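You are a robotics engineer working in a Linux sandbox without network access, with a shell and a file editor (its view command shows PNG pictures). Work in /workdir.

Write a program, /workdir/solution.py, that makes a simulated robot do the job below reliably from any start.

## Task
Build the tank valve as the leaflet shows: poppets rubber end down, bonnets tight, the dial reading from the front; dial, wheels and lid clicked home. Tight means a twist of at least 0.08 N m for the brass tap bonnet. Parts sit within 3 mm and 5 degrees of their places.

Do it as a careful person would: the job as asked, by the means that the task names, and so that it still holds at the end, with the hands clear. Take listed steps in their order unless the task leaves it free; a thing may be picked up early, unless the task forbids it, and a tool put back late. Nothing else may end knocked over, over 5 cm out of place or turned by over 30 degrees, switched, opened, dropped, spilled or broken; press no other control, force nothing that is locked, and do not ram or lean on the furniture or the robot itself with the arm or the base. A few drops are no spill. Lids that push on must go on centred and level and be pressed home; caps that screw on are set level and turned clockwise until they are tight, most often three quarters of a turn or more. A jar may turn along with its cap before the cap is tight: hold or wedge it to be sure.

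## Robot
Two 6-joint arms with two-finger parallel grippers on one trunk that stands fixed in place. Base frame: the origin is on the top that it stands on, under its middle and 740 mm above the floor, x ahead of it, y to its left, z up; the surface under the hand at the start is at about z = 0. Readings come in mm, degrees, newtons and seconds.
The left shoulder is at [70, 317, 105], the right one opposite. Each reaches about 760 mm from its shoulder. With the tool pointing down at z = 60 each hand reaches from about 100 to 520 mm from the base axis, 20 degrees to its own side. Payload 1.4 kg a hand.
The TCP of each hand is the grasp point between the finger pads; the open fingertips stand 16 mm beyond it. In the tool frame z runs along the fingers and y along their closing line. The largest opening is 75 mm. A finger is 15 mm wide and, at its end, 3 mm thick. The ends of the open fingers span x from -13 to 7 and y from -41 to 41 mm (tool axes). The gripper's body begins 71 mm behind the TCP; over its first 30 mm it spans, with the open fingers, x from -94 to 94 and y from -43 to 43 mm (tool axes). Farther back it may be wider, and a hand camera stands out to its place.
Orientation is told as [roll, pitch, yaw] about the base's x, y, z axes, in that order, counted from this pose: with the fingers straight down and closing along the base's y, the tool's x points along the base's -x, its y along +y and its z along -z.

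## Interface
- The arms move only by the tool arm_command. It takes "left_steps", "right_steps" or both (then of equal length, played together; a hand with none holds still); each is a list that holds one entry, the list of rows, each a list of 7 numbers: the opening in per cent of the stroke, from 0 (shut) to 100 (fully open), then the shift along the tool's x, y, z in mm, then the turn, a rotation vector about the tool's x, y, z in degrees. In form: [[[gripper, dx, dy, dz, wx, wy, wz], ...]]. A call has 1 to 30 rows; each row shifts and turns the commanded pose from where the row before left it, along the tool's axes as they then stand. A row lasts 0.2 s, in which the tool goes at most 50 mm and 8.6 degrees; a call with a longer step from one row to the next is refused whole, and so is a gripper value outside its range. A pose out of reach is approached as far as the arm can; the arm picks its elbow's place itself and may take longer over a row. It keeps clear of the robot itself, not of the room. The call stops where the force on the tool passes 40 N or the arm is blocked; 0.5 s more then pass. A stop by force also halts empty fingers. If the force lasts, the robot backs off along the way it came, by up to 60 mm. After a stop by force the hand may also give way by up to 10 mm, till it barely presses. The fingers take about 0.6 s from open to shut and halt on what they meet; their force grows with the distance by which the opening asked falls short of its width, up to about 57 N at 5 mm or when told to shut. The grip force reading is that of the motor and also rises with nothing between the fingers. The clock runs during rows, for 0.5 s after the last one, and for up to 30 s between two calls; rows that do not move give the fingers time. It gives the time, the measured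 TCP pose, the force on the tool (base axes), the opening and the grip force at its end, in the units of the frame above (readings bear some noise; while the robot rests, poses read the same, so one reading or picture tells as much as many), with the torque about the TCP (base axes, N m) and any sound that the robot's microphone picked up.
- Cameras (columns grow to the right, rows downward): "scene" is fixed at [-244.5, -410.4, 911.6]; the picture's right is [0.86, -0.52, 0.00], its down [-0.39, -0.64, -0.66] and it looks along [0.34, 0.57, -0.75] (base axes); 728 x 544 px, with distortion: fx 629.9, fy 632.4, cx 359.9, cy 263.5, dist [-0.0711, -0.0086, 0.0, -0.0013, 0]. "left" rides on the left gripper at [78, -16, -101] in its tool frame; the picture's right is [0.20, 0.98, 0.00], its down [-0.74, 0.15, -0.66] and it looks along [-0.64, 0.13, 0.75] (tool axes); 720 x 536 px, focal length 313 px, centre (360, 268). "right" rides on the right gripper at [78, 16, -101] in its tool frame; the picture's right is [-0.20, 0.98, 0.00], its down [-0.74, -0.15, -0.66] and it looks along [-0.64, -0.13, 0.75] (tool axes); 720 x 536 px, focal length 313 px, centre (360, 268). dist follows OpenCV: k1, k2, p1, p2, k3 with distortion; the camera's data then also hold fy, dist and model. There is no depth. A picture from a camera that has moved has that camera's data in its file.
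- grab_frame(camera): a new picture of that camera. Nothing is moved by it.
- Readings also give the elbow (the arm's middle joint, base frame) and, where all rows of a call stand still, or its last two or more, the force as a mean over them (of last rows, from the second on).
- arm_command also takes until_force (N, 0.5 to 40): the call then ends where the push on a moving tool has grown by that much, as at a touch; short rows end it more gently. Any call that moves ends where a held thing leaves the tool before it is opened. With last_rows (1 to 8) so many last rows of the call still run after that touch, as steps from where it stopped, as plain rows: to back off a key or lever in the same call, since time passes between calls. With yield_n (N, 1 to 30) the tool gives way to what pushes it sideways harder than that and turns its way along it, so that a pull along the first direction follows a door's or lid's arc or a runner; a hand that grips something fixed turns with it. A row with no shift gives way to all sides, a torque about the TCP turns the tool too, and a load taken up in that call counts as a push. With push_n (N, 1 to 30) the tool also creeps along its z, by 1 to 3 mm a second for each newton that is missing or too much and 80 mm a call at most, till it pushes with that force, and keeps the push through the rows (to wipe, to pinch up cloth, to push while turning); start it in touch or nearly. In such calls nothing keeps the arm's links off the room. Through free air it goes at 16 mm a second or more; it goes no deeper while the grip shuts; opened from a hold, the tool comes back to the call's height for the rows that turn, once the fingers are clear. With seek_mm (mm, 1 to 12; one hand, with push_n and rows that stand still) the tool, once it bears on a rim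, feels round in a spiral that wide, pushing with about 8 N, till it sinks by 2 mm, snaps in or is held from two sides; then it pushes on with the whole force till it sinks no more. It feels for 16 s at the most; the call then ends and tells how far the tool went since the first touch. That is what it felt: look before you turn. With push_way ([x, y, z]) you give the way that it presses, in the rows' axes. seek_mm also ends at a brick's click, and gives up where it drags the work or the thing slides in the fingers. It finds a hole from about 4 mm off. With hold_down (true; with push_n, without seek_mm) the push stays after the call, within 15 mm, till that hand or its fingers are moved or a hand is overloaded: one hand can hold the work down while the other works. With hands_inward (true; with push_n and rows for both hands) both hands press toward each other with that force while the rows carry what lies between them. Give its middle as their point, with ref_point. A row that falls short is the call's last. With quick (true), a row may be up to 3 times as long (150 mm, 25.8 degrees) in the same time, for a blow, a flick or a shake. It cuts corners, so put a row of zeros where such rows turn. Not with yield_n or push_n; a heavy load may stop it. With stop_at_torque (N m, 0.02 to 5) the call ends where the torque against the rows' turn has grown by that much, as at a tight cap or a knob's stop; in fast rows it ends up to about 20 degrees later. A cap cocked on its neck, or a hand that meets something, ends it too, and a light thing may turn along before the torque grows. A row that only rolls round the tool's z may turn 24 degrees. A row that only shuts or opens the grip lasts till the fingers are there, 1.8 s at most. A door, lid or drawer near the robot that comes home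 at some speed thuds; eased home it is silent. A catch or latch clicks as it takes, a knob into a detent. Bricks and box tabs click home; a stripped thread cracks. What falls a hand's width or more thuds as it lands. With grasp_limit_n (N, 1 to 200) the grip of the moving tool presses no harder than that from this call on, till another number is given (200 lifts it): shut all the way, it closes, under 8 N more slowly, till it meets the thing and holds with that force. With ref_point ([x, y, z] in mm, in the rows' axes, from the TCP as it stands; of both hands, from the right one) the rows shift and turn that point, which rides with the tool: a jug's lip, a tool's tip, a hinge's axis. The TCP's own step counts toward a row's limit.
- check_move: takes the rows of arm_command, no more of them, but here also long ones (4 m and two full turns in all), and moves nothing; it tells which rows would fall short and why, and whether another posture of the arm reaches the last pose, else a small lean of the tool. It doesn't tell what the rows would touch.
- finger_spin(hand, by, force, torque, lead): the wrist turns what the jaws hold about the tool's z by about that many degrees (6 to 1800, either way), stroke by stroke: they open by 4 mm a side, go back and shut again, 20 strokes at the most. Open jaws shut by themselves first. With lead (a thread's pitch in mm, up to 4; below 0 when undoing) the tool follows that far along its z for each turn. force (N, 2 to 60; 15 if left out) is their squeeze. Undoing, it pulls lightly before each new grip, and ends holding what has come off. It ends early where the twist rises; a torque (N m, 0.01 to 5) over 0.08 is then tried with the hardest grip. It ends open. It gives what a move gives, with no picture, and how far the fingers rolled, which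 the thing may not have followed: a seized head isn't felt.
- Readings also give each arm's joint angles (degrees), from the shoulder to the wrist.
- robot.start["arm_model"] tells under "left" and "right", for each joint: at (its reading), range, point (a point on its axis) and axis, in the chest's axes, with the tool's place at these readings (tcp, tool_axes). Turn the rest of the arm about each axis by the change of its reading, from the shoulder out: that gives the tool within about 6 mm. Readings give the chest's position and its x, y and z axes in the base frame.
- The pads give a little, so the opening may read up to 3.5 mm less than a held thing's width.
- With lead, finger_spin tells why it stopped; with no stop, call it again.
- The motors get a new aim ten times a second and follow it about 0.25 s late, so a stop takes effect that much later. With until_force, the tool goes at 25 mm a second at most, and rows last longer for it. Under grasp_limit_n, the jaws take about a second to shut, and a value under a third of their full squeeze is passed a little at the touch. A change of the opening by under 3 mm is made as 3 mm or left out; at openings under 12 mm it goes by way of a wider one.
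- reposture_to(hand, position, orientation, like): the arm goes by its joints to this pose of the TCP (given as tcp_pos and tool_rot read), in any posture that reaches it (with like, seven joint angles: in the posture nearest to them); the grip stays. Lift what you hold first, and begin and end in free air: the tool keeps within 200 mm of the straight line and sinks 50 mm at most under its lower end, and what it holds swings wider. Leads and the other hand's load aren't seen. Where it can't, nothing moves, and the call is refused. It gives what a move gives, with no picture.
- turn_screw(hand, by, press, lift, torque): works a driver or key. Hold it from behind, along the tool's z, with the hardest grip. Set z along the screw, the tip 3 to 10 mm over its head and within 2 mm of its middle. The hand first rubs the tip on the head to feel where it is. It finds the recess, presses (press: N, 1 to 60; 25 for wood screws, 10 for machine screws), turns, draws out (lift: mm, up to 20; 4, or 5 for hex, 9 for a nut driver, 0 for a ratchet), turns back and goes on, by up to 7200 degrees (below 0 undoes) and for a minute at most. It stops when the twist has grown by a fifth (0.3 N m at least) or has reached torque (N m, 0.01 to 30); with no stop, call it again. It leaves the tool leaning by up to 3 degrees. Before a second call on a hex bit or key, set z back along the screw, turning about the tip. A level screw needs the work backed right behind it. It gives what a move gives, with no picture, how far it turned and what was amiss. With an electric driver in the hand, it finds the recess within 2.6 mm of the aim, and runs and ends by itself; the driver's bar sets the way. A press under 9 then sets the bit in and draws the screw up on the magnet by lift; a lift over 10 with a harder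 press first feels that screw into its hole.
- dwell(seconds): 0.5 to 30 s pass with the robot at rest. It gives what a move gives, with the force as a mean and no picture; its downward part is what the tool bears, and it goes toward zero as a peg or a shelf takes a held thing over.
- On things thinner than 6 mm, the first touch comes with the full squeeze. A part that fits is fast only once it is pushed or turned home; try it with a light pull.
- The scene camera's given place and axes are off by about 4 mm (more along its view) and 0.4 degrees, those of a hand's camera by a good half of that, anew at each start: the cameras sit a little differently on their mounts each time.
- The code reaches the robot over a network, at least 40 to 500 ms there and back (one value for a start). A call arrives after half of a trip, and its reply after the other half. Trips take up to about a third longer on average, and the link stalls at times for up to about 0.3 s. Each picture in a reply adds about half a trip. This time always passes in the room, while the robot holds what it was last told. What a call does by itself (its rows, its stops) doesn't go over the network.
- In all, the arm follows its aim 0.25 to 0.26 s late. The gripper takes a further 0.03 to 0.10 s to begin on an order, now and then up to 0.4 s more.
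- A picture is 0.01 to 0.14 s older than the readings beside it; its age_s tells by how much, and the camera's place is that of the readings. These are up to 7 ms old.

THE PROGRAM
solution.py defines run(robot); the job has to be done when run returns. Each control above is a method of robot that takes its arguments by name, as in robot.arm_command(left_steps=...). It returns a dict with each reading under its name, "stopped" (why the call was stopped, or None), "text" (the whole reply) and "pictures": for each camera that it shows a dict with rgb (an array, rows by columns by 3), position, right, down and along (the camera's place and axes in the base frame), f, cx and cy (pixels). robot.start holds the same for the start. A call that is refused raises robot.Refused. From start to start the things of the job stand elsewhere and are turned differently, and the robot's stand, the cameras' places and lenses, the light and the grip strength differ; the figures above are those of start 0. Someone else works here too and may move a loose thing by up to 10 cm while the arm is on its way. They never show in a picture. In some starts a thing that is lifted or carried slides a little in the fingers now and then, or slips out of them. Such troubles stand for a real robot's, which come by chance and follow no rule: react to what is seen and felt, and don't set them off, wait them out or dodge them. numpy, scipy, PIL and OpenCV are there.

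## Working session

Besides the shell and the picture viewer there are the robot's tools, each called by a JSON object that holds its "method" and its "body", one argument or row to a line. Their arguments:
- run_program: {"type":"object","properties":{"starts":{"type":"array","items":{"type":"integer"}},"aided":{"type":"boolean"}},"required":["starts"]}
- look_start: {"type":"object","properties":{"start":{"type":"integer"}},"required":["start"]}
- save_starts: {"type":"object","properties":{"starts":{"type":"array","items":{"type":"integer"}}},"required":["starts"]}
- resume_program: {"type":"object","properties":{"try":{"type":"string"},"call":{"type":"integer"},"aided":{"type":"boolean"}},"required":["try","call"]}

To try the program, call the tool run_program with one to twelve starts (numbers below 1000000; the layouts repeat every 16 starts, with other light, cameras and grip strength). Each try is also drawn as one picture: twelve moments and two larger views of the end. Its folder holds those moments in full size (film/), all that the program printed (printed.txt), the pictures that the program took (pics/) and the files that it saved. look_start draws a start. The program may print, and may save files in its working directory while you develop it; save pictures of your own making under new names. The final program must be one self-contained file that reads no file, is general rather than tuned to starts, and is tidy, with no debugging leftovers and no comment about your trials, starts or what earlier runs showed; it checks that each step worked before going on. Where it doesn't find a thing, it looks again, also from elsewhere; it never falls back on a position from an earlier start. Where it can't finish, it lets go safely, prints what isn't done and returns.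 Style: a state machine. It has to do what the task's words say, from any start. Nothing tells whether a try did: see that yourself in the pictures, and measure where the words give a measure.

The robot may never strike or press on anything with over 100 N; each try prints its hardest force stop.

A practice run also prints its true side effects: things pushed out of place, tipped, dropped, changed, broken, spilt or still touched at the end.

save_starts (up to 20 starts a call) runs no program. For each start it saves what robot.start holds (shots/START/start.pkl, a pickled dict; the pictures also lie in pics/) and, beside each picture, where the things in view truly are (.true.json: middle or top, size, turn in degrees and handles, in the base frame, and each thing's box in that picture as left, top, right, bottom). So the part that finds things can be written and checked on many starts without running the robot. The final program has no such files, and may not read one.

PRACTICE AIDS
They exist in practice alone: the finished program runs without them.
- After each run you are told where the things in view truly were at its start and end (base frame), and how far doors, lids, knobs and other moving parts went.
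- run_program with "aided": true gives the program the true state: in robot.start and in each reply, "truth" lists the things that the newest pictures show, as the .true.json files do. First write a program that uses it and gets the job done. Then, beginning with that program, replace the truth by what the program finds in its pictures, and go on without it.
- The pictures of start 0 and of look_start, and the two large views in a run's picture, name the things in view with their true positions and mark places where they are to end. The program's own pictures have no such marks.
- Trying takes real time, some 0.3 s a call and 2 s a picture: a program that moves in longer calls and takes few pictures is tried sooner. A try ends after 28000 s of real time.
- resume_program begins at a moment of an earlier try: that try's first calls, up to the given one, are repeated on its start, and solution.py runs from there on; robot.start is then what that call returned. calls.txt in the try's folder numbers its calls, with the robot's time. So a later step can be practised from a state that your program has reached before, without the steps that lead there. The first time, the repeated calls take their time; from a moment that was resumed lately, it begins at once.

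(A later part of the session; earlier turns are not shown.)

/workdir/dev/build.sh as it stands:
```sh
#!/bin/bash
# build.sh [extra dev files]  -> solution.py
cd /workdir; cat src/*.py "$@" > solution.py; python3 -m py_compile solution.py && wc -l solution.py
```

```bash
cd /workdir; dev/build.sh; wc -l solution.py; awk 'length>120' solution.py | wc -l; sed -n 1,460p solution.py
```

```text
2652 solution.py
2652 solution.py
0
"""Builds the tank valve as its leaflet shows.

The program is a state machine (class Job, at the end of the file):

  FIND_VALVE, CALIBRATE   find the valve; learn the errors of both arms from pictures of it
  SURVEY                  look for loose parts until all are known, and for any that goes missing
  PLAN                    choose the arm and grip for the next step of the leaflet
  APPROACH, GRASP, CARRY  fetch the part, with a look at it before and after it is taken
  SET_DOWN                put it on the bench, where it has to be turned over or taken anew
  INSERT, RELEASE         line it up by sight, lead it in by feel, and press it till it clicks
  CHECK                   see whether it sits right; only then is the step done
  SCREW, PRESS, ALIGN     tighten a bonnet, press a part home, or turn the dial to the front
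  RECOVER                 get clear after a setback, and go on from what is then seen
  FINISH                  let go of whatever is held, and park both arms

Things are found by fitting the edges of their shapes to the pictures.
"""

import enum
import functools
import itertools
import math
import re
from dataclasses import dataclass, field, replace

import cv2
import numpy as np
from scipy.optimize import least_squares
from scipy.spatial import ConvexHull
from scipy.spatial.transform import Rotation

# --------------------------------------------------------------------------------------
# Frames. Lengths are in mm and angles in degrees; a pose is a 4 x 4 matrix.
# --------------------------------------------------------------------------------------

UP = np.array([0.0, 0.0, 1.0])
DOWNWARD = np.diag([-1.0, 1.0, -1.0])       # the tool's axes with the fingers straight down
FINGERTIP = 16.0                            # how far the fingers reach beyond the TCP


def turn(vector):
    """The rotation matrix of a rotation vector."""
    return cv2.Rodrigues(np.radians(np.asarray(vector, float)))[0]


def turn_vector(matrix):
    return Rotation.from_matrix(matrix[:3, :3]).as_rotvec(degrees=True)


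def rot_x(angle):
    c, s = math.cos(math.radians(angle)), math.sin(math.radians(angle))
    return np.array([[1, 0, 0], [0, c, -s], [0, s, c]])


def rot_y(angle):
    c, s = math.cos(math.radians(angle)), math.sin(math.radians(angle))
    return np.array([[c, 0, s], [0, 1, 0], [-s, 0, c]])


def rot_z(angle):
    c, s = math.cos(math.radians(angle)), math.sin(math.radians(angle))
    return np.array([[c, -s, 0], [s, c, 0], [0, 0, 1]])


def pose(place=(0, 0, 0), rotation=None):
    result = np.eye(4)
    result[:3, 3] = place
    if rotation is not None:
        result[:3, :3] = rotation
    return result


def flat(x, y, z=0.0, yaw=0.0):
    """An upright pose."""
    return pose((x, y, z), rot_z(yaw))


def inverse(frame):
    return pose(-frame[:3, :3].T @ frame[:3, 3], frame[:3, :3].T)


def carry(frame, points):
    return np.asarray(points, float) @ frame[:3, :3].T + frame[:3, 3]


def from_step(step):
    """The pose of a shift and a rotation vector (six numbers)."""
    return pose(step[:3], turn(step[3:]))


def to_step(frame):
    return np.r_[frame[:3, 3], turn_vector(frame)]


def slack_about(frame, spreads):
    """The covariance of a step, given its six spreads along and about the axes of a frame."""
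    rotation = frame[:3, :3]
    lever = np.radians(np.cross(frame[:3, 3], rotation.T).T)
    spread = np.block([[rotation, lever], [np.zeros((3, 3)), rotation]]) * spreads
    return spread @ spread.T


def shifted(frame, shift):
    moved = np.array(frame, float)
    moved[..., :3, 3] += shift
    return moved


def raised(frame, height):
    return shifted(frame, UP * height)


def withdrawn(tools, distance):
    """Poses of the tool moved upward, square to the line along which the fingers close."""
    closing = tools[..., :3, 1]
    return shifted(tools, distance * unit(UP - closing * closing[..., 2:]))


def first_of(*poses):
    return next(each for each in poses if each is not None)


def heading(vector):
    return math.degrees(math.atan2(vector[1], vector[0]))


def yaw_of(frame):
    return heading(frame[:3, 0])


def wrap(angle, period=360.0):
    return (angle + period / 2) % period - period / 2


def norm(vector):
    return float(np.linalg.norm(vector))


def unit(vectors):
    vectors = np.asarray(vectors, float)
    return vectors / np.maximum(np.linalg.norm(vectors, axis=-1, keepdims=True), 1e-9)


def angle_between(a, b):
    return math.degrees(math.acos(float(np.clip(unit(a) @ unit(b), -1, 1))))


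def apart(a, b):
    """The horizontal distance between two poses."""
    return norm(a[:2, 3] - b[:2, 3])


# --------------------------------------------------------------------------------------
# Shapes: convex solids, and the edges of them that a camera sees.
# --------------------------------------------------------------------------------------

def ring(radius, z, x=0.0, y=0.0, corners=32, phase=0.0):
    angles = np.radians(phase) + np.arange(corners) * 2 * np.pi / corners
    return np.c_[x + radius * np.cos(angles), y + radius * np.sin(angles), np.full(corners, z)]


def circle(radius, z, x=0.0, y=0.0):
    return ring(radius, z, x, y, corners=96)


def fluted(radius, z, depth, phase=0.0):
    """The outline of a knob with twelve points."""
    inward = depth * np.abs(np.sin(np.arange(72) * np.pi / 6))
    return ring(1.0, 0.0, corners=72, phase=phase) * (radius - inward)[:, None] + UP * z


def rectangle(x0, x1, y0, y1, z):
    return np.array([(x0, y0, z), (x1, y0, z), (x1, y1, z), (x0, y1, z)], float)


def square(half, z):
    return rectangle(-half, half, -half, half, z)


def closed(loop):
    return np.vstack([loop, loop[:1]])


class Solid:
    """The convex body between two rings of points; smooth ones are round.

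    drawn names the edges that show in pictures. paint is given where it is not the part's main one.
    """

    def __init__(self, low, high, smooth=False, drawn="low high sides", paint=None):
        self.low, self.high, self.smooth, self.drawn, self.paint = low, high, smooth, drawn, paint
        self.corners = np.vstack([low, high])
        self.outward = np.cross(np.roll(low, -1, 0) - np.roll(low, 1, 0), high - low)
        faces = ConvexHull(self.corners).equations
        self.faces = faces[np.unique(faces.round(3) + 0.0, axis=0, return_index=True)[1]]

    def moved(self, frame):
        return Solid(carry(frame, self.low), carry(frame, self.high), self.smooth, self.drawn, self.paint)

    def lines(self):
        """The edges that are the same from every side."""
        found = []
        for name, loop in (("low", self.low), ("high", self.high)):
            if name in self.drawn:
                found.append(closed(loop))
        if "sides" in self.drawn and not self.smooth:
            found += [np.array(pair) for pair in zip(self.low, self.high)]
        return found

    def contours(self, eye):
        """The two lines along which a round side turns away from the eye."""
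        if not self.smooth or "sides" not in self.drawn:
            return []
        facing = np.sum(self.outward * (eye - self.low), axis=1)
        found = []
        for i in np.flatnonzero(facing * np.roll(facing, -1) < 0):
            j = (i + 1) % len(facing)
            share = facing[i] / (facing[i] - facing[j])
            found.append(np.array([loop[i] + share * (loop[j] - loop[i])
                                   for loop in (self.low, self.high)]))
        return found

    def crossing(self, points, eye, grow):
        """At what share of the way from each point to the eye it leaves this solid; 0 if it misses it."""
        sides = self.faces[:, :3] @ eye + self.faces[:, 3] - grow
        faces = (self.faces - (0, 0, 0, grow)) / (np.abs(sides[:, None]) + 1e-9)
        heights = faces[:, :3] @ points.T + faces[:, 3:]
        enter, leave = heights[sides <= 0].max(axis=0, initial=0), -heights[sides > 0].max(axis=0, initial=-1e9)
        return np.where(enter < leave, leave / (1 + np.abs(leave)), 0)

    def distance(self, points):
        """A lower bound of the points' distances; below zero inside."""
        return (self.faces[:, :3] @ points.T + self.faces[:, 3:]).max(axis=0)


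def bar(radius, z0, z1, x=0.0, y=0.0, top=None, **looks):
    corners = 72 if radius > 30 else 40
    return Solid(ring(radius, z0, x, y, corners), ring(top or radius, z1, x, y, corners), True, **looks)


def box(x0, x1, y0, y1, z0, z1, drawn="low high sides", paint=None):
    return Solid(rectangle(x0, x1, y0, y1, z0), rectangle(x0, x1, y0, y1, z1), False, drawn, paint)


def dots_along(lines, gap):
    """Points about a gap apart on the polylines, and the lines' directions there."""
    points, directions = [np.zeros((0, 3))], [np.zeros((0, 3))]
    for line in lines:
        legs = np.diff(line, axis=0)
        ends = np.r_[0, np.cumsum(np.linalg.norm(legs, axis=1))]
        count = max(1, round(ends[-1] / gap))
        at = (np.arange(count) + 0.5) * ends[-1] / count
        leg = np.clip(np.searchsorted(ends, at) - 1, 0, len(legs) - 1)
        directions.append(unit(legs[leg]))
        points.append(line[leg] + directions[-1] * (at - ends[leg])[:, None])
    return np.vstack(points), np.vstack(directions)


class Shape:
    """Solids, with further lines on their faces (bores, chamfers, rims)."""

    def __init__(self, solids, lines=()):
        self.solids = list(solids)
        self.lines = list(lines) + [line for solid in self.solids for line in solid.lines()]
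        self.corners = np.vstack([solid.corners for solid in self.solids])
        self.size = np.ptp(self.corners, axis=0)
        self.middle = self.corners.min(axis=0) + self.size / 2
        self.radius = float(np.linalg.norm(self.corners - self.middle, axis=1).max())

    def hides(self, points, eye, grow=-0.15):
        """Which points have the shape between them and the eye."""
        sights, middle = unit(points - eye), self.middle - eye
        passing = np.linalg.norm(middle - sights * np.maximum(sights @ middle, 0)[:, None], axis=1)
        left = passing < self.radius + 2 * max(grow, 0)
        hidden = np.zeros(len(points), bool)
        for solid in self.solids:
            if solid.paint != "clear" and left.any():
                hidden[left] = solid.crossing(points[left], eye, grow) > 0
                left &= ~hidden
        return hidden

    @functools.lru_cache(maxsize=None)
    def dots(self, gap):
        return dots_along(self.lines, gap)

    def edges(self, eye, gap):
        """Points on the edges that can be seen from the eye, and the edges' directions."""
        contours = [line for solid in self.solids for line in solid.contours(eye)]
        gap = 1.1 ** round(math.log(gap, 1.1))
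        points, directions = map(np.vstack, zip(self.dots(gap), dots_along(contours, gap)))
        seen = ~self.hides(points + 0.3 * unit(eye - points), eye)
        return points[seen], directions[seen]

    def skin(self):
        """Points all over the box round the shape."""
        counts = np.ceil(self.size / 14).astype(int) + 1
        lattice = np.stack(np.meshgrid(*(np.linspace(-0.5, 0.5, count) for count in counts)), -1).reshape(-1, 3)
        return self.middle + self.size * lattice[np.abs(lattice).max(axis=1) == 0.5]

    def box_distance(self, points):
        return np.linalg.norm(np.maximum(np.abs(points - self.middle) - self.size / 2, 0), axis=1)

    def distance(self, points):
        return np.min([solid.distance(points) for solid in self.solids], axis=0)


# --------------------------------------------------------------------------------------
# The robot's build. side is +1 for the right arm and -1 for the left one. Joint angles are
# rows of six; most functions take many rows at once.
# --------------------------------------------------------------------------------------

JOINT_LOW = np.array([-148.0, -88, 17, -88, 2, -118])
JOINT_HIGH = np.array([173.0, 118, 175, 88, 178, 118])
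BENT_ELBOW = 40.0       # the straighter the elbow is than this, the more its friction reads as a force
HOME = np.array([0.0, 25, 73, 82, 90, 0])
UPPER_ARM, FOREARM, FOREARM_RISE, WRIST_LINK = 264.0, 245.0, 60.0, 74.0
SHOULDER = np.array([20.0, 0.0, 105.0])
WRIST_TO_TOOL = pose(rotation=rot_y(90)) @ pose((44.0, 0.0, 166.3))
STROKE = 75.0

# Sections of a finger: z in the tool's frame, x of its back edge, and its thickness.
FINGER = np.array([(16, -7, 3), (-12, -28, 8), (-35, -52, 17), (-55, -75, 25.5), (-71, -92, 26)])
FINGER_FRONT = 6.5
# The edges of the right hand's shut fingers that its camera sees: outer outline, inner back edge.
FINGER_EDGES = {
    -1: ([(6.28, -2.64, 13.12), (6.31, -6.54, -11.27), (6.37, -22.6, -50.12), (5.44, -23.43, -68.53)],
         [(-6.78, 0.66, 14.82), (-50.16, -2.11, -33.59)]),
    1: ([(5.59, 3.99, 12.46), (6.43, 8.01, -13.4), (6.26, 25.44, -54.92), (6.3, 25.35, -62.9)],
        [(1.79, -0.97, 11.15), (-65.59, 3.54, -44.4)])}


def hinges(axis, angles):
    """Poses that turn about one of the axes."""
    angles = np.radians(angles)
    frames = np.tile(np.eye(4), (len(angles), 1, 1))
    i, j = (axis + 1) % 3, (axis + 2) % 3
    frames[:, i, i] = frames[:, j, j] = np.cos(angles)
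    frames[:, j, i] = np.sin(angles)
    frames[:, i, j] = -frames[:, j, i]
    return frames


def foot(side):
    return pose((60.0, -300.0 * side, 0.0))


def links(side, joints):
    """The poses of upper arm, forearm, wrist link, roll motor and tool."""
    q = np.atleast_2d(joints).T
    upper = foot(side) @ hinges(2, side * q[0]) @ pose(SHOULDER) @ hinges(1, q[1])
    fore = upper @ pose((0, 0, UPPER_ARM)) @ hinges(1, q[2] - 90)
    wrist = fore @ pose((FOREARM, 0, FOREARM_RISE)) @ hinges(1, q[3])
    motor = wrist @ pose((WRIST_LINK, 0, 0)) @ hinges(2, side * (90 - q[4]))
    return upper, fore, wrist, motor, motor @ hinges(0, side * q[5]) @ WRIST_TO_TOOL


def solve_joints(side, tools):
    """The joint angles that give the tool's poses; NaN where the arm is too short."""
    wrist = inverse(foot(side)) @ np.reshape(tools, (-1, 4, 4)) @ inverse(WRIST_TO_TOOL)
    swing = np.degrees(np.arctan2(wrist[:, 1, 3], wrist[:, 0, 3]))
    m = pose(-SHOULDER) @ hinges(2, -swing) @ wrist
    pitch = np.arctan2(-m[:, 2, 0], m[:, 0, 0])
    out, up = m[:, 0, 3] - WRIST_LINK * np.cos(pitch), m[:, 2, 3] + WRIST_LINK * np.sin(pitch)
    span, lower = np.hypot(out, up), math.hypot(FOREARM, FOREARM_RISE)
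    with np.errstate(invalid="ignore"):
        lean = np.arctan2(out, up) - np.arccos((UPPER_ARM ** 2 + span ** 2 - lower ** 2)
                                               / (2 * UPPER_ARM * span))
        bend = math.atan2(FOREARM_RISE, FOREARM) + np.arccos(
            (span ** 2 - UPPER_ARM ** 2 - lower ** 2) / (2 * UPPER_ARM * lower))
    sway, roll = np.arcsin(np.clip(m[:, 1, 0], -1, 1)), np.arctan2(-m[:, 1, 2], m[:, 1, 1])
    return np.c_[side * swing, np.degrees(np.c_[lean, bend, pitch + np.pi / 2 - lean - bend,
                                                np.pi / 2 - side * sway, side * roll])]


def sag(joints):
    """By how much the joints give under the arm's weight, beyond what their motors tell."""
    q = np.radians(np.atleast_2d(joints).T)
    pitch, none = q[1] + q[2] + q[3] - np.pi / 2, np.zeros_like(q[0])
    return np.c_[none, 0.3 * np.sin(q[1]), none, 0.56 * np.cos(pitch),
                 0.53 * np.sin(pitch) * np.cos(q[4]), none]


def joint_room(joints):
    """How far the joints are from their nearest limit."""
    return np.nan_to_num(np.minimum(joints - JOINT_LOW, JOINT_HIGH - joints).min(axis=-1), nan=-90)


def camera_mount(side):
    along, right = unit([-0.6435, -0.1325 * side, 0.754]), np.array([-0.2035 * side, 0.979, 0])
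    right = unit(right - along * (along @ right))
    return pose((78, 16 * side, -101), np.c_[right, np.cross(along, right), along])


def finger_edges(side, width):
    lines = [(np.array(line) + (0, sign * width / 2, 0)) * (1, side, 1)
             for sign, pair in FINGER_EDGES.items() for line in pair]
    legs = [line[i:i + 2] for line in lines for i in range(len(line) - 1)]
    return Shape([box(-1, 1, -1, 1, -21, -20, drawn="")], legs)


@functools.lru_cache(maxsize=None)
def gripper_shape(width):
    """What the gripper hides from its camera."""
    solids = [box(-92, 12, -66, 66, -101, -71)]
    for sign in (-1, 1):
        cuts = [rectangle(back, FINGER_FRONT, sign * width / 2, sign * (width / 2 + thickness), z)
                for z, back, thickness in FINGER]
        solids += [Solid(*pair) for pair in zip(cuts, cuts[1:])]
    return Shape(solids)


@functools.lru_cache(maxsize=None)
def gripper_balls(side, width):
    """Balls (x, y, z, radius) that fill the gripper, in the tool's frame."""
    balls = []
    for z in (14.5, 8, 1, -7, -15, -25, -37, -52, -66):
        back, thickness = (np.interp(-z, -FINGER[:, 0], FINGER[:, k]) for k in (1, 2))
        radius = thickness / 2
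        count = math.ceil((FINGER_FRONT - back - thickness) / max(5, 1.3 * radius)) + 1
        balls += [(x, sign * (width / 2 + radius), z, radius) for sign in (-1, 1)
                  for x in np.linspace(back + radius, FINGER_FRONT - radius, count)]
    balls += [(-87, y, -60, 7) for y in np.linspace(-43, 43, 7)]
    balls += [(x, y, -86, 16) for x in (-78, -55, -30, -6) for y in (-30, 0, 30)]
    balls += [(-44, 0, z, 33) for z in (-115, -145, -170)]
    balls += [(x, 0.2 * x * side, -109, 6) for x in (0, 15, 30, 45, 60)]
    cube = [(x, y, z) for x in (-6, 6) for y in (-6, 6) for z in (-18, -6)]
    balls += [(*point, 8) for point in carry(camera_mount(side), cube)]
    return np.array(balls, float)


LINK_BALLS = [np.array(balls, float) for balls in (
    [(0, 0, z, 45) for z in range(0, 265, 53)],
    [(x, 0, FOREARM_RISE, 38) for x in range(20, 246, 45)],
    [(35, 0, 0, 36), (WRIST_LINK, 0, 68, 42)],
    [(0, 0, 0, 36)])]


def place_balls(frames, balls):
    """The balls carried by each of the frames: an array of frames by balls by four."""
    centres = balls[:, :3] @ frames[:, :3, :3].transpose(0, 2, 1) + frames[:, None, :3, 3]
    return np.concatenate([centres, np.broadcast_to(balls[:, 3:], centres.shape[:2] + (1,))], axis=2)


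# --------------------------------------------------------------------------------------
# The valve and its parts. A part's frame has its origin under its middle as it stands.
# The valve's x points from its front to its back, its y to the left.
# --------------------------------------------------------------------------------------

TANK_TOP, WELL_TOP, TAP_TOP, HOUSING_HEIGHT = 40.0, 73.0, 77.0, 76.0
WELL = (-22.0, 0.0)
LEFT_TAP, RIGHT_TAP = (14.0, 27.0), (14.0, -27.0)
WALL_MIDDLE = 66.7      # of the housing, from its centre
POPPET_HOLES, POPPET_HOLE_FLOOR = (-20.0, 20.0), 10.0
ROUGH = 30.0            # the cost of a grip that will only do for moving a part about on the bench


@dataclass(eq=False)
class Grip:
    spot: np.ndarray    # the tool's axes at the middle of the pinch, in the part's frame
```

```bash
cd /workdir; sed -n 460,900p solution.py
```

```text
    spot: np.ndarray    # the tool's axes at the middle of the pinch, in the part's frame
    bite: float         # how far the fingertips reach beyond the spot
    width: float
    cost: float

    @property
    def tool(self):
        return self.spot @ pose((0, 0, self.bite - FINGERTIP))

    def fits(self, shape):
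        """Whether the fingers get as far as this width before they meet another part of the shape."""
        balls = gripper_balls(1, round(self.width) + 3)
        return (shape.distance(carry(self.tool, balls[:, :3])) > balls[:, 3]).all()


def pinches(spot, width, yaws=(0, 90, 180, 270), bites=(4.0,), lean=60, cost=0.0, roll=0, step=7.5, least=0):
    """Grips at a spot, turned about the part's z and tilted about their closing line, by least to lean."""
    tilts = [tilt for tilt in np.arange(-lean, lean + 1, step) if abs(tilt) >= least]
    return [Grip(pose(spot, rot_x(roll) @ rot_z(yaw) @ rot_y(tilt) @ DOWNWARD), bite, width,
                 cost + 3 * rank + min(abs(tilt), 60) ** 2 / 400)
            for yaw in yaws for tilt in tilts for rank, bite in enumerate(bites)]


def end_to_end(length):
    """Grips along the axis of a part that lies on its side."""
    return pinches((0, 0, length / 2), length, (0, 180), (3,), 180, ROUGH, roll=90, step=15)


def lying(shape, rotation):
    """The pose of a turned shape that touches the bench, with its middle over the origin."""
    x, y, _ = rotation @ shape.middle
    return pose((-x, -y, -(shape.corners @ rotation[2]).min()), rotation)


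ON_SIDE, UPSIDE_DOWN = rot_y(90), rot_y(180)


@dataclass(eq=False)
class Kind:
    name: str
    paint: str
    shape: Shape
    period: float = 360.0       # its outline repeats after this turn about its z; 0 if it is round
    grips: list = field(default_factory=list)
    tumbles: tuple = ()         # how else than upright it can lie on the bench
    squeeze: float = 57.0
    two_ended: bool = False     # whether it is the same upside down

    def __post_init__(self):
        self.rests = [np.eye(4)] + [lying(self.shape, rotation) for rotation in self.tumbles]
        self.grips = [grip for grip in self.grips if grip.fits(self.shape)]
        self.end_over_end = pose(UP * 2 * self.shape.middle[2], UPSIDE_DOWN)
        self.turns = np.array([flat(0, 0, 0, yaw) for yaw in np.arange(0, 360, self.period or 15)])
        if self.two_ended:
            self.turns = np.vstack([self.turns, self.turns @ self.end_over_end])

    def lowest(self, placed):
        """The height of its lowest point at a pose."""
        return carry(placed, self.shape.corners)[:, 2].min()


@dataclass(eq=False)
class Thing:
    kind: Kind
    pose: np.ndarray
    seated: bool = False
    doubt: float = 0.0      # how far it may be from that pose

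    @property
    def middle(self):
        return carry(self.pose, self.kind.shape.middle)

    @property
    def upright(self):
        return self.pose[2, 2] > 0.85

    @property
    def turns(self):
        """The changes of its frame that make no difference. An upright dial shows which way it faces."""
        return self.kind.turns[:1] if self.kind is DIAL and self.upright else self.kind.turns


VALVE = Kind("valve", "red", Shape(
    [bar(100.6, 1.7, 19.6, drawn="low high"), bar(100.5, 19.6, 36.75, top=95.9, drawn="high"),
     bar(88, 30, TANK_TOP, drawn=""), box(-50, 50, -50, 50, TANK_TOP, 44.8, drawn="low high"),
     Solid(square(50, 44.8), square(47.5, 48), drawn="high"),
     bar(44, 48, 61), bar(16.9, 61, WELL_TOP, *WELL)]
    + [bar(12.4, 61, TAP_TOP, *tap) for tap in (LEFT_TAP, RIGHT_TAP)]
    + [box(25, 42, y - 6, y + 6, 63, 75, drawn="") for _, y in (LEFT_TAP, RIGHT_TAP)]
    + [bar(4.1, 48, 51.2, x, y, drawn="high") for x in (-39, 39) for y in (-39, 39)]
    + [box(-14, 14, -124, 124, 0, 4, drawn="")]
    + [bar(*size, 0, y, drawn="") for y in (-113, 113) for size in ((8, 4, 5.5), (5.5, 5.5, 10))],
    [closed(circle(10.1, WELL_TOP, *WELL))]
    + [closed(circle(8.1, TAP_TOP, *tap)) for tap in (LEFT_TAP, RIGHT_TAP)]))

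LEAFLET = Kind("leaflet", "white", Shape(
    [Solid(rectangle(-96, 96, -210, 210, 0), rectangle(38, 40, -210, 210, 265), drawn="")],
    [closed(np.array([(-96, -210, 0), (-96, 210, 0), (38, 210, 265), (38, -210, 265)], float))]
    + [np.array([(-96, y, 0), (96, y, 0)], float) for y in (-210, 210)]))

STAND = Kind("robot's stand", "black", Shape(
    [bar(60, 0, 110), bar(32, 110, 560), bar(120, 560, 760, 20)]
    + [solid for y in (-300, 300) for solid in (box(26, 100, y - 101, y + 101, 0, 6), bar(45, 6, 125, 65, y))]))

BLOCK = Kind("drilled block", "brown", Shape(
    [box(-39.8, 39.8, -25.85, 25.85, 0.2, 21.85)], [closed(circle(7, 21.85, x)) for x in POPPET_HOLES]), 180)

POPPET = Kind("poppet", "steel", Shape(
    [bar(5.85, 0.5, 2, drawn="low", paint="black"), bar(5.9, 2, 26.75, paint="mirror"),
     bar(5.9, 26.75, 27.65, top=5, drawn="high")]),
    0, pinches((0, 0, 22), 12, bites=(4, 1), lean=150) + pinches((0, 0, 25), 12, bites=(4, 1), lean=150, cost=2)
    + pinches((0, 0, 6), 12, bites=(4, 1), lean=180, cost=8) + end_to_end(28), (ON_SIDE, UPSIDE_DOWN), 20)

BONNET = Kind("bonnet", "brass", Shape(
    [bar(7.8, 0.7, 6.65, drawn="low sides"),
     Solid(ring(12.6, 6.65, corners=6, phase=30), ring(12.6, 18.2, corners=6, phase=30)),
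     bar(10.1, 18.2, 21, drawn="high"), bar(4.6, 21, 30.6, drawn="low sides", paint="mirror"),
     bar(4.6, 30.6, 31.7, top=3.8, drawn="high", paint="steel")]),
    60, pinches((0, 0, 13.5), 22, range(30, 360, 60)) + pinches((0, 0, 13), 25, (0, 180), (4, 1), 180, 10)
    + end_to_end(32), (ON_SIDE,))

ROTOR = Kind("rotor", "black", Shape(
    [bar(9.15, 0.1, 0.95, top=10, drawn="low"), bar(10, 0.95, 19.05), bar(10, 19.05, 19.9, top=9.15, drawn="high"),
     bar(3, 0, 20, drawn="low high", paint="gleam")]),
    0, pinches((0, 0, 15), 20, bites=(4, 1), lean=120) + end_to_end(20), (ON_SIDE,), 20, two_ended=True)

DIAL = Kind("dial", "black", Shape(
    [bar(17.7, 0.1, 13.4, drawn="low sides"), bar(17.7, 13.4, 14.9, top=16.2, drawn="high"),
     bar(16, 14, 14.95, drawn="", paint="white")], [closed(circle(10.2, 0.1))]),
    0, pinches((0, 0, 9), 36, range(0, 360, 15), (4, 1)) + pinches((0, 0, 9), 36, (0, 180), (4, 1), 150)
    + pinches((0, 0, 4), 36, (0, 180), (5, 3), 180, 4) + end_to_end(15), (ON_SIDE, UPSIDE_DOWN))

WHEEL_SHAPE = Shape(
    [bar(15.75, 5.8, 14.3, drawn=""), bar(15.75, 14.3, 15.8, top=14.4, drawn=""), bar(9.2, 0.2, 5.8)],
    [closed(fluted(radius, z, 1.15, 15)) for radius, z in ((17, 5.8), (17, 14.3), (15.6, 15.85))]
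    + [closed(circle(5.05, 0.2))])
RED_WHEEL, GREEN_WHEEL = (
    Kind(colour + " wheel", colour, WHEEL_SHAPE, 30, pinches((0, 0, 11), 33, bites=(4, 1), lean=150)
         + pinches((0, 0, 6), 33, (0, 180), (5, 3), 180, 6) + end_to_end(16), (ON_SIDE, UPSIDE_DOWN))
    for colour in ("red", "green"))


def housing_shape(outer=68.3, inner=65.3, top=75.3, floor=2.7, hole=50.6, slot=15.65, sill=37.3):
    solids = []
    for frame in (flat(0, 0), flat(0, 0, 0, 180)):
        solids += [solid.moved(frame) for solid in (
            box(inner, outer, -outer, outer, 0, top, ""), box(-slot, slot, inner, outer, 0, sill, ""),
            box(-outer, -slot, inner, outer, 0, top, ""), box(slot, outer, inner, outer, 0, top, ""),
            box(hole, inner, -inner, inner, 0, floor, ""), box(-inner, inner, hole, inner, 0, floor, ""))]
    lines = [closed(square(*loop)) for loop in ((outer, 0), (inner, floor), (hole, floor), (hole, 0))]
    for half, bottom in ((outer, 0), (inner, floor)):
        rim = [(-half, top), (-slot, top), (-slot, sill), (slot, sill), (slot, top), (half, top)]
        for side in (-half, half):
            lines += [np.array([(x, side, z) for x, z in leg]) for leg in zip(rim, rim[1:])]
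            lines += [np.array([(side, -half, top), (side, half, top)])]
            lines += [np.array([(x, side, bottom), (x, side, top)]) for x in (-half, half)]
    return Shape(solids, lines)


HOUSING = Kind("housing", "yellow", housing_shape(), 180, [
    grip for side in (-WALL_MIDDLE, WALL_MIDDLE) for grip in
    pinches((side, 0, 60), 3, (90, 270), (8,))
    + [grip for x in (-38, 38) for grip in pinches((x, side, 60), 3, (0, 180), (8,), cost=4)]
    + [grip for y in (-30, -15, 15, 30) for grip in pinches((side, y, 66), 3, (90, 270), (6,), 67.5, ROUGH)]
    + [grip for y in (-30, -22, -15, 15, 22, 30)
       for grip in pinches((side, y, 70), 3, (90, 270), (4,), 72.5, ROUGH + 10, step=2.5, least=65)]])


def stub_shape(faces=(-16.25, -13, -9.5, -6.2), half=19.9, web=15, top=37.7, end=15.25):
    """A plate with a groove round it, and a tube that points along x."""
    axis = pose((0, 0, 20), rot_y(90))
    solids = [box(*faces[:2], -half, half, 0, top, ""), box(*faces[1:3], -web, web, 4, top, ""),
              box(*faces[2:], -half, half, 0, top, ""), bar(12.8, faces[3], end, drawn="high sides").moved(axis),
              box(faces[3], 5.8, -3, 3, 0, 7.6)]
    side = [(faces[0], half), (faces[1], half), (faces[1], web), (faces[2], web), (faces[2], half), (faces[3], half)]
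    rim = closed(np.array([(x, y, top) for x, y in side] + [(x, -y, top) for x, y in side[::-1]]))
    lines = [rim[i:i + 2] for i in range(len(rim) - 1)]
    lines += [np.array([(x, y, 0), (x, y, top)]) for x in faces for y in (-half, half)]
    lines += [np.array([(x, -half, 0), (x, half, 0)]) for x in faces[::3]]
    return Shape(solids, lines + [carry(axis, closed(circle(9.7, x))) for x in (faces[0], end)])


STUB = Kind("hose stub", "black", stub_shape(), 360,
            pinches((-11.2, 0, 33), 40, (0, 180), (4, 2), 120) + pinches((-11.2, 0, 19), 40, (0, 180), (5, 2), 180, 6)
            + pinches((-0.5, 0, 30), 31.5, (90, 270), (5,), cost=3) + pinches((4, 0, 20), 26, (0, 180), (5,), 180, 5)
            + pinches((-0.5, 0, 22), 31.5, (90, 270), (4,), 180, 6)
            + pinches((-11.2, 0, 19), 38, (0, 180), (0, -8), 180, 8, roll=90)
            + [grip for roll in (-32, 32) for grip in pinches((8, 0, 20), 26, (0, 180), cost=ROUGH, roll=roll, step=5)]
            + [grip for roll in (-40, -35, 35, 40)
               for grip in pinches((10.5, 0, 20), 26, (0, 180), (3,), 55, ROUGH + 10, roll, step=2.5, least=42)],
            (ON_SIDE @ rot_z(180), ON_SIDE @ rot_z(71.7), ON_SIDE @ rot_z(-71.7), rot_y(167.3), ON_SIDE))

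LID = Kind("lid", "yellow", Shape(
    [box(-68.2, 68.2, -68.2, 68.2, 6, 10.4, "high", "clear"), box(-64, 64, -64, 64, 0, 6, "", "clear"),
     bar(18.1, 9, 26.9, drawn="")]
    + [box(63.3, 68, -68, 68, 9, 10.3, "", "steel").moved(flat(0, 0, 0, yaw)) for yaw in range(0, 360, 90)],
    [closed(line) for line in (square(63.05, 10.4), fluted(19, 9.3, 0.75, 15), fluted(19, 24.85, 0.75, 15),
                               fluted(17, 27, 0.75, 15))]),
    90, pinches((0, 0, 20), 37, range(0, 360, 30), (5, 2)))

LOOSE_THINGS = {HOUSING: 1, LID: 1, BLOCK: 1, DIAL: 1, RED_WHEEL: 1, GREEN_WHEEL: 1,
                BONNET: 2, STUB: 2, ROTOR: 1, POPPET: 2}


@dataclass(eq=False)
class Step:
    """One part's way into its place. Heights are those of the part's origin over the bench."""
    title: str
    kind: Kind
    place: tuple        # in the valve's frame
    clear: float        # from this height it goes straight down
    mouth: float        # here it meets what it goes into
    release: float      # down to here the fingers lead it
    home: float
    base: Kind = VALVE  # what it is lined up with
    yaw: float = 0.0
    press: float = 0.0  # the force that clicks it home
    slack: float = 2.0  # it may be let go so much too high

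    @property
    def lift(self):
        return self.clear - self.release

    def goals(self, base):
        """The poses in which the part may be let go, given the pose of the base."""
        turns = self.kind.turns[:1] if self.kind is DIAL else self.kind.turns
        return self.seat(base, self.release) @ turns[turns[:, 2, 2] > 0]

    def seat(self, base, height, like=None):
        """A pose straight over the place, given the pose of the base; as far as may be, turned like another."""
        seat = base @ flat(*self.place, height - TANK_TOP * (self.base is HOUSING), self.yaw)
        if like is None or self.kind is DIAL:
            return seat
        yaw = yaw_of(inverse(seat) @ like)
        return seat @ flat(0, 0, 0, yaw - wrap(yaw, self.kind.period) if self.kind.period >= 90 else yaw)


HOUSING_TOP = TANK_TOP + HOUSING_HEIGHT
SIDES = (("left", LEFT_TAP, 1), ("right", RIGHT_TAP, -1))
LEAFLET_STEPS = (
    [Step(name + " poppet", POPPET, tap, 100, TAP_TOP, 62, 62) for name, tap, _ in SIDES]
    + [Step(name + " bonnet", BONNET, tap, 110, 90, TAP_TOP, 72) for name, tap, _ in SIDES]
    + [Step("rotor", ROTOR, WELL, 103, WELL_TOP, 65, 61.7),
       Step("dial", DIAL, WELL, 108, 82, 75.5, 74.3, press=30, slack=1),
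       Step("red wheel", RED_WHEEL, LEFT_TAP, 122, 104, 95, 93, press=30, slack=1),
       Step("green wheel", GREEN_WHEEL, RIGHT_TAP, 122, 104, 95, 93, press=30, slack=1),
       Step("housing", HOUSING, (0, 0), 122, 48, TANK_TOP, TANK_TOP)]
    + [Step(name + " hose stub", STUB, (0, sign * (WALL_MIDDLE + 11.25)), 132, HOUSING_TOP, 89, 78,
            HOUSING, 90 * sign, slack=7) for name, _, sign in SIDES]
    + [Step("lid", LID, (0, 0), 134, HOUSING_TOP, 111, 109.3, HOUSING, press=30, slack=1)])


# --------------------------------------------------------------------------------------
# Pictures, and fitting a shape's edges to them.
# --------------------------------------------------------------------------------------

class View:
    """A picture with its lens, the camera's pose, and the things that block the sight."""

    def __init__(self, picture, source="scene"):
        self.source, self.rgb = source, np.asarray(picture["rgb"])
        self.image = cv2.GaussianBlur(self.rgb.astype(np.float32), (0, 0), 0.6)
        self.focal = np.array([picture["f"], picture.get("fy", picture["f"])], float)
        self.centre = np.array([picture["cx"], picture["cy"]], float)
        self.bend = np.asarray(picture.get("dist", np.zeros(5)), float)
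        left, _, right = np.linalg.svd(np.c_[picture["right"], picture["down"], picture["along"]])
        self.camera = pose(picture["position"], left @ right)
        self.joints = None      # of the arm that took it
        self.hand = []          # what blocks the sight: (shape, pose in the camera's frame, margin)
        self.screens = []       # the same for things on the bench
        self.maps = {}
        self.tones = None       # its colours as against those of the bench

    def pixels(self, points):
        """Where points given in the camera's frame fall."""
        plane = points[..., :2] / np.maximum(points[..., 2:], 1.0)
        if self.bend.any():
            k1, k2, p1, p2, k3 = self.bend
            x, y = plane[..., 0], plane[..., 1]
            r2 = np.minimum(x * x + y * y, 1.5)
            gain = 1 + r2 * (k1 + r2 * (k2 + r2 * k3))
            plane = np.stack([x * gain + 2 * p1 * x * y + p2 * (r2 + 2 * x * x),
                              y * gain + p1 * (r2 + 2 * y * y) + 2 * p2 * x * y], axis=-1)
        return plane * self.focal + self.centre

    def project(self, points):
        return self.pixels(carry(inverse(self.camera), points))

    def rays(self, pixels):
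        matrix = np.array([[self.focal[0], 0, self.centre[0]],
                           [0, self.focal[1], self.centre[1]], [0, 0, 1]])
        plane = cv2.undistortPoints(np.reshape(pixels, (-1, 1, 2)).astype(float), matrix, self.bend)
        return np.c_[plane[:, 0], np.ones(len(plane))] @ self.camera[:3, :3].T

    def on_level(self, pixels, height):
        """Where the pixels' rays meet the level plane at a height."""
        rays, eye = self.rays(pixels), self.camera[:3, 3]
        return eye + rays * (height - eye[2]) / np.minimum(rays[:, 2:], -1e-3)

    def inside(self, pixels):
        size = np.array(self.rgb.shape[1::-1])
        return ((pixels >= 3) & (pixels <= size - 4)).all(axis=-1)

    def shows(self, points):
        """Which points, given in the camera's frame, are in the picture and not blocked."""
        clear = self.inside(self.pixels(points)) & (points[:, 2] > 20)
        for shape, frame, margin in self.hand + self.screens:
            local = inverse(frame)
            clear[clear] = ~shape.hides(carry(local, points[clear]), local[:3, 3], margin)
        return clear

    def sample(self, pixels, image=None):
        image = self.image if image is None else image
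        grid = pixels.reshape(len(pixels), -1, 2).astype(np.float32)
        values = cv2.remap(image, grid, None, cv2.INTER_LINEAR, borderMode=cv2.BORDER_REPLICATE)
        return values.reshape(pixels.shape[:-1] + image.shape[2:])

    def outline(self, shape, placed, gap=3.0):
        """The edge points of a shape (placed in the camera's frame), their pixels and normals."""
        eye = inverse(placed)[:3, 3]
        scale = norm(eye - shape.middle) / self.focal[0]
        points, directions = shape.edges(eye, gap * scale)
        seen = self.shows(carry(placed, points))
        points, directions = points[seen], directions[seen]
        pixels = self.pixels(carry(placed, points))
        along = self.pixels(carry(placed, points + 0.1 * scale * directions)) - pixels
        keep = np.linalg.norm(along, axis=1) > 0.03
        return points[keep], pixels[keep], unit(along[keep]) @ np.array([[0, 1], [-1, 0]])

    def nearest_edges(self, pixels, normals, reach):
        """How far along each normal the likeliest edge lies, and its contrast."""
        offsets = np.arange(-reach - 1.5, reach + 1.6, 0.5)
        sideways = normals @ np.array([[0, 1], [-1, 0]])
        grid = (pixels[:, None, None] + offsets[:, None, None] * normals[:, None, None]
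                + np.array([-1.4, 0, 1.4])[:, None] * sideways[:, None, None])
        profile = self.sample(grid).mean(axis=2)
        slope = np.linalg.norm(profile[:, 2:] - profile[:, :-2], axis=2)
        contrast = slope / np.sqrt(profile[:, 1:-1].mean(axis=2) + 15)
        before, here, after = slope[:, :-2], slope[:, 1:-1], slope[:, 2:]
        offsets, contrast = offsets[2:-2], contrast[:, 1:-1]
        merit = np.where((here >= before) & (here > after), contrast, 0)
        merit = np.minimum(merit, 3.0) * np.exp(-0.5 * (offsets / (0.7 * reach)) ** 2)
        best = (np.arange(len(pixels)), merit.argmax(axis=1))
        bend = np.minimum(before[best] - 2 * here[best] + after[best], -1e-6)
        fine = np.clip(0.25 * (before[best] - after[best]) / bend, -0.25, 0.25)
        return offsets[best[1]] + fine, np.where(merit[best] > 0, contrast[best], 0)


@dataclass
class Fit:
    pose: np.ndarray
    quality: float              # share of the outline that has an edge on it
    points: int
    information: np.ndarray     # about a step in the shape's own frame, from the edges alone


def fit_shape(shape, start, views, slack, reaches=(8, 5, 3, 2, 1.5), gap=3.0, expected=None):
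    """Move a shape from a first pose until its edges lie on those in the pictures.

    slack: how far the pose may be from the expected one (or else from the first one), as six
    numbers in the shape's frame or as their covariance. reaches: in pixels, one for each round.
    """
    slack = np.asarray(slack, float)
    prior = np.diag(slack ** -2.0) if slack.ndim == 1 else np.linalg.inv(slack)
    current, expected = start, first_of(expected, start)
    for reach in reaches:
        slopes, misses, contrasts = [], [], []
        for view in views:
            placed = inverse(view.camera) @ current
            points, pixels, normals = view.outline(shape, placed, gap)
            if len(points) < 4:
                continue
            miss, contrast = view.nearest_edges(pixels, normals, reach)
            slopes.append(np.stack([
                np.sum((view.pixels(carry(placed @ from_step(step), points)) - pixels) * normals, 1)
                for step in 0.01 * np.eye(6)], axis=1) / 0.01)
            misses.append(miss)
            contrasts.append(contrast)
        if sum(map(len, misses)) < 12:
            return Fit(start, 0.0, 0, np.zeros((6, 6)))
        slope, miss, contrast = np.vstack(slopes), np.concatenate(misses), np.concatenate(contrasts)
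        trust = np.clip((contrast - 0.2) / 0.8, 0, 1) / 0.9 ** 2
        step, away = np.zeros(6), to_step(inverse(expected) @ current)
        for width in np.linspace(1.0, 0.3, 6) * reach:
            weight = trust / (1 + ((miss - slope @ step) / width) ** 2) ** 2
            information = slope.T @ (slope * weight[:, None])
            step = np.linalg.solve(information + prior, slope.T @ (weight * miss) - prior @ away)
        current = current @ from_step(step)
    on_edge = np.clip((contrast - 0.2) / 0.4, 0, 1) * np.exp(-0.5 * ((miss - slope @ step) / 0.8) ** 2)
    return Fit(current, float(on_edge.mean()), len(miss), information)


def edge_maps(view, spread):
    """For eight directions of the normal: how clear an edge lies near each pixel."""
    if spread not in view.maps:
        image = cv2.GaussianBlur(view.image, (0, 0), 0.7)
        scale = 1 / np.sqrt(image.mean(axis=2) + 15)
        dx, dy = (cv2.Sobel(image, cv2.CV_32F, *order, scale=0.125) for order in ((1, 0), (0, 1)))
        xx, xy, yy = (np.sum(a * b, axis=2) * scale ** 2 for a, b in ((dx, dx), (dx, dy), (dy, dy)))
        strength = np.clip((np.sqrt(xx + yy) - 0.12) / 0.6, 0, 1)
        kernel = cv2.getStructuringElement(cv2.MORPH_ELLIPSE, (2 * spread + 1,) * 2)
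        maps = []
        for angle in np.arange(8) * np.pi / 8:
            c, s = math.cos(angle), math.sin(angle)
            share = (c * c * xx + 2 * c * s * xy + s * s * yy) / (xx + yy + 1e-9)
            plain = cv2.dilate((strength * share ** 3).astype(np.float32), kernel)
            maps.append(cv2.GaussianBlur(plain, (0, 0), 0.5 * spread + 0.3))
        view.maps[spread] = np.array(maps)
    return view.maps[spread]


def search_shape(view, shape, poses, shifts, keep=3, spread=2):
    """Try a shape at the poses, each with every shift, and return the best few as (score, pose)."""
    maps, to_camera, found = edge_maps(view, spread), inverse(view.camera), []
    height, width = maps.shape[1:]
    moves = shifts @ to_camera[:3, :3].T
    for start in poses:
        points, _, normals = view.outline(shape, to_camera @ start, gap=5.0)
        if len(points) < 10:
            continue
        thin = slice(None, None, 1 + len(points) // 200)
        points, normals = points[thin], normals[thin]
        bins = np.round(np.arctan2(normals[:, 1], normals[:, 0]) * 8 / np.pi).astype(int) % 8
        pixels = np.round(view.pixels(carry(to_camera @ start, points) + moves[:, None])).astype(int)
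        scores = maps[bins, np.clip(pixels[..., 1], 0, height - 1),
                      np.clip(pixels[..., 0], 0, width - 1)].mean(axis=1)
        found.append((float(scores.max()), shifted(start, shifts[scores.argmax()])))
    return sorted(found, key=lambda item: -item[0])[:keep]


def level_shifts(reach, step, heights=(0.0,)):
    span = np.arange(-(reach // step), reach // step + 1) * step
    return np.array([(x, y, z) for x in span for y in span for z in heights
                     if math.hypot(x, y) <= reach + 1e-6], float)


# --------------------------------------------------------------------------------------
# One arm: its calls to the robot, and the errors of its readings.
# --------------------------------------------------------------------------------------

class Setback(Exception):
```

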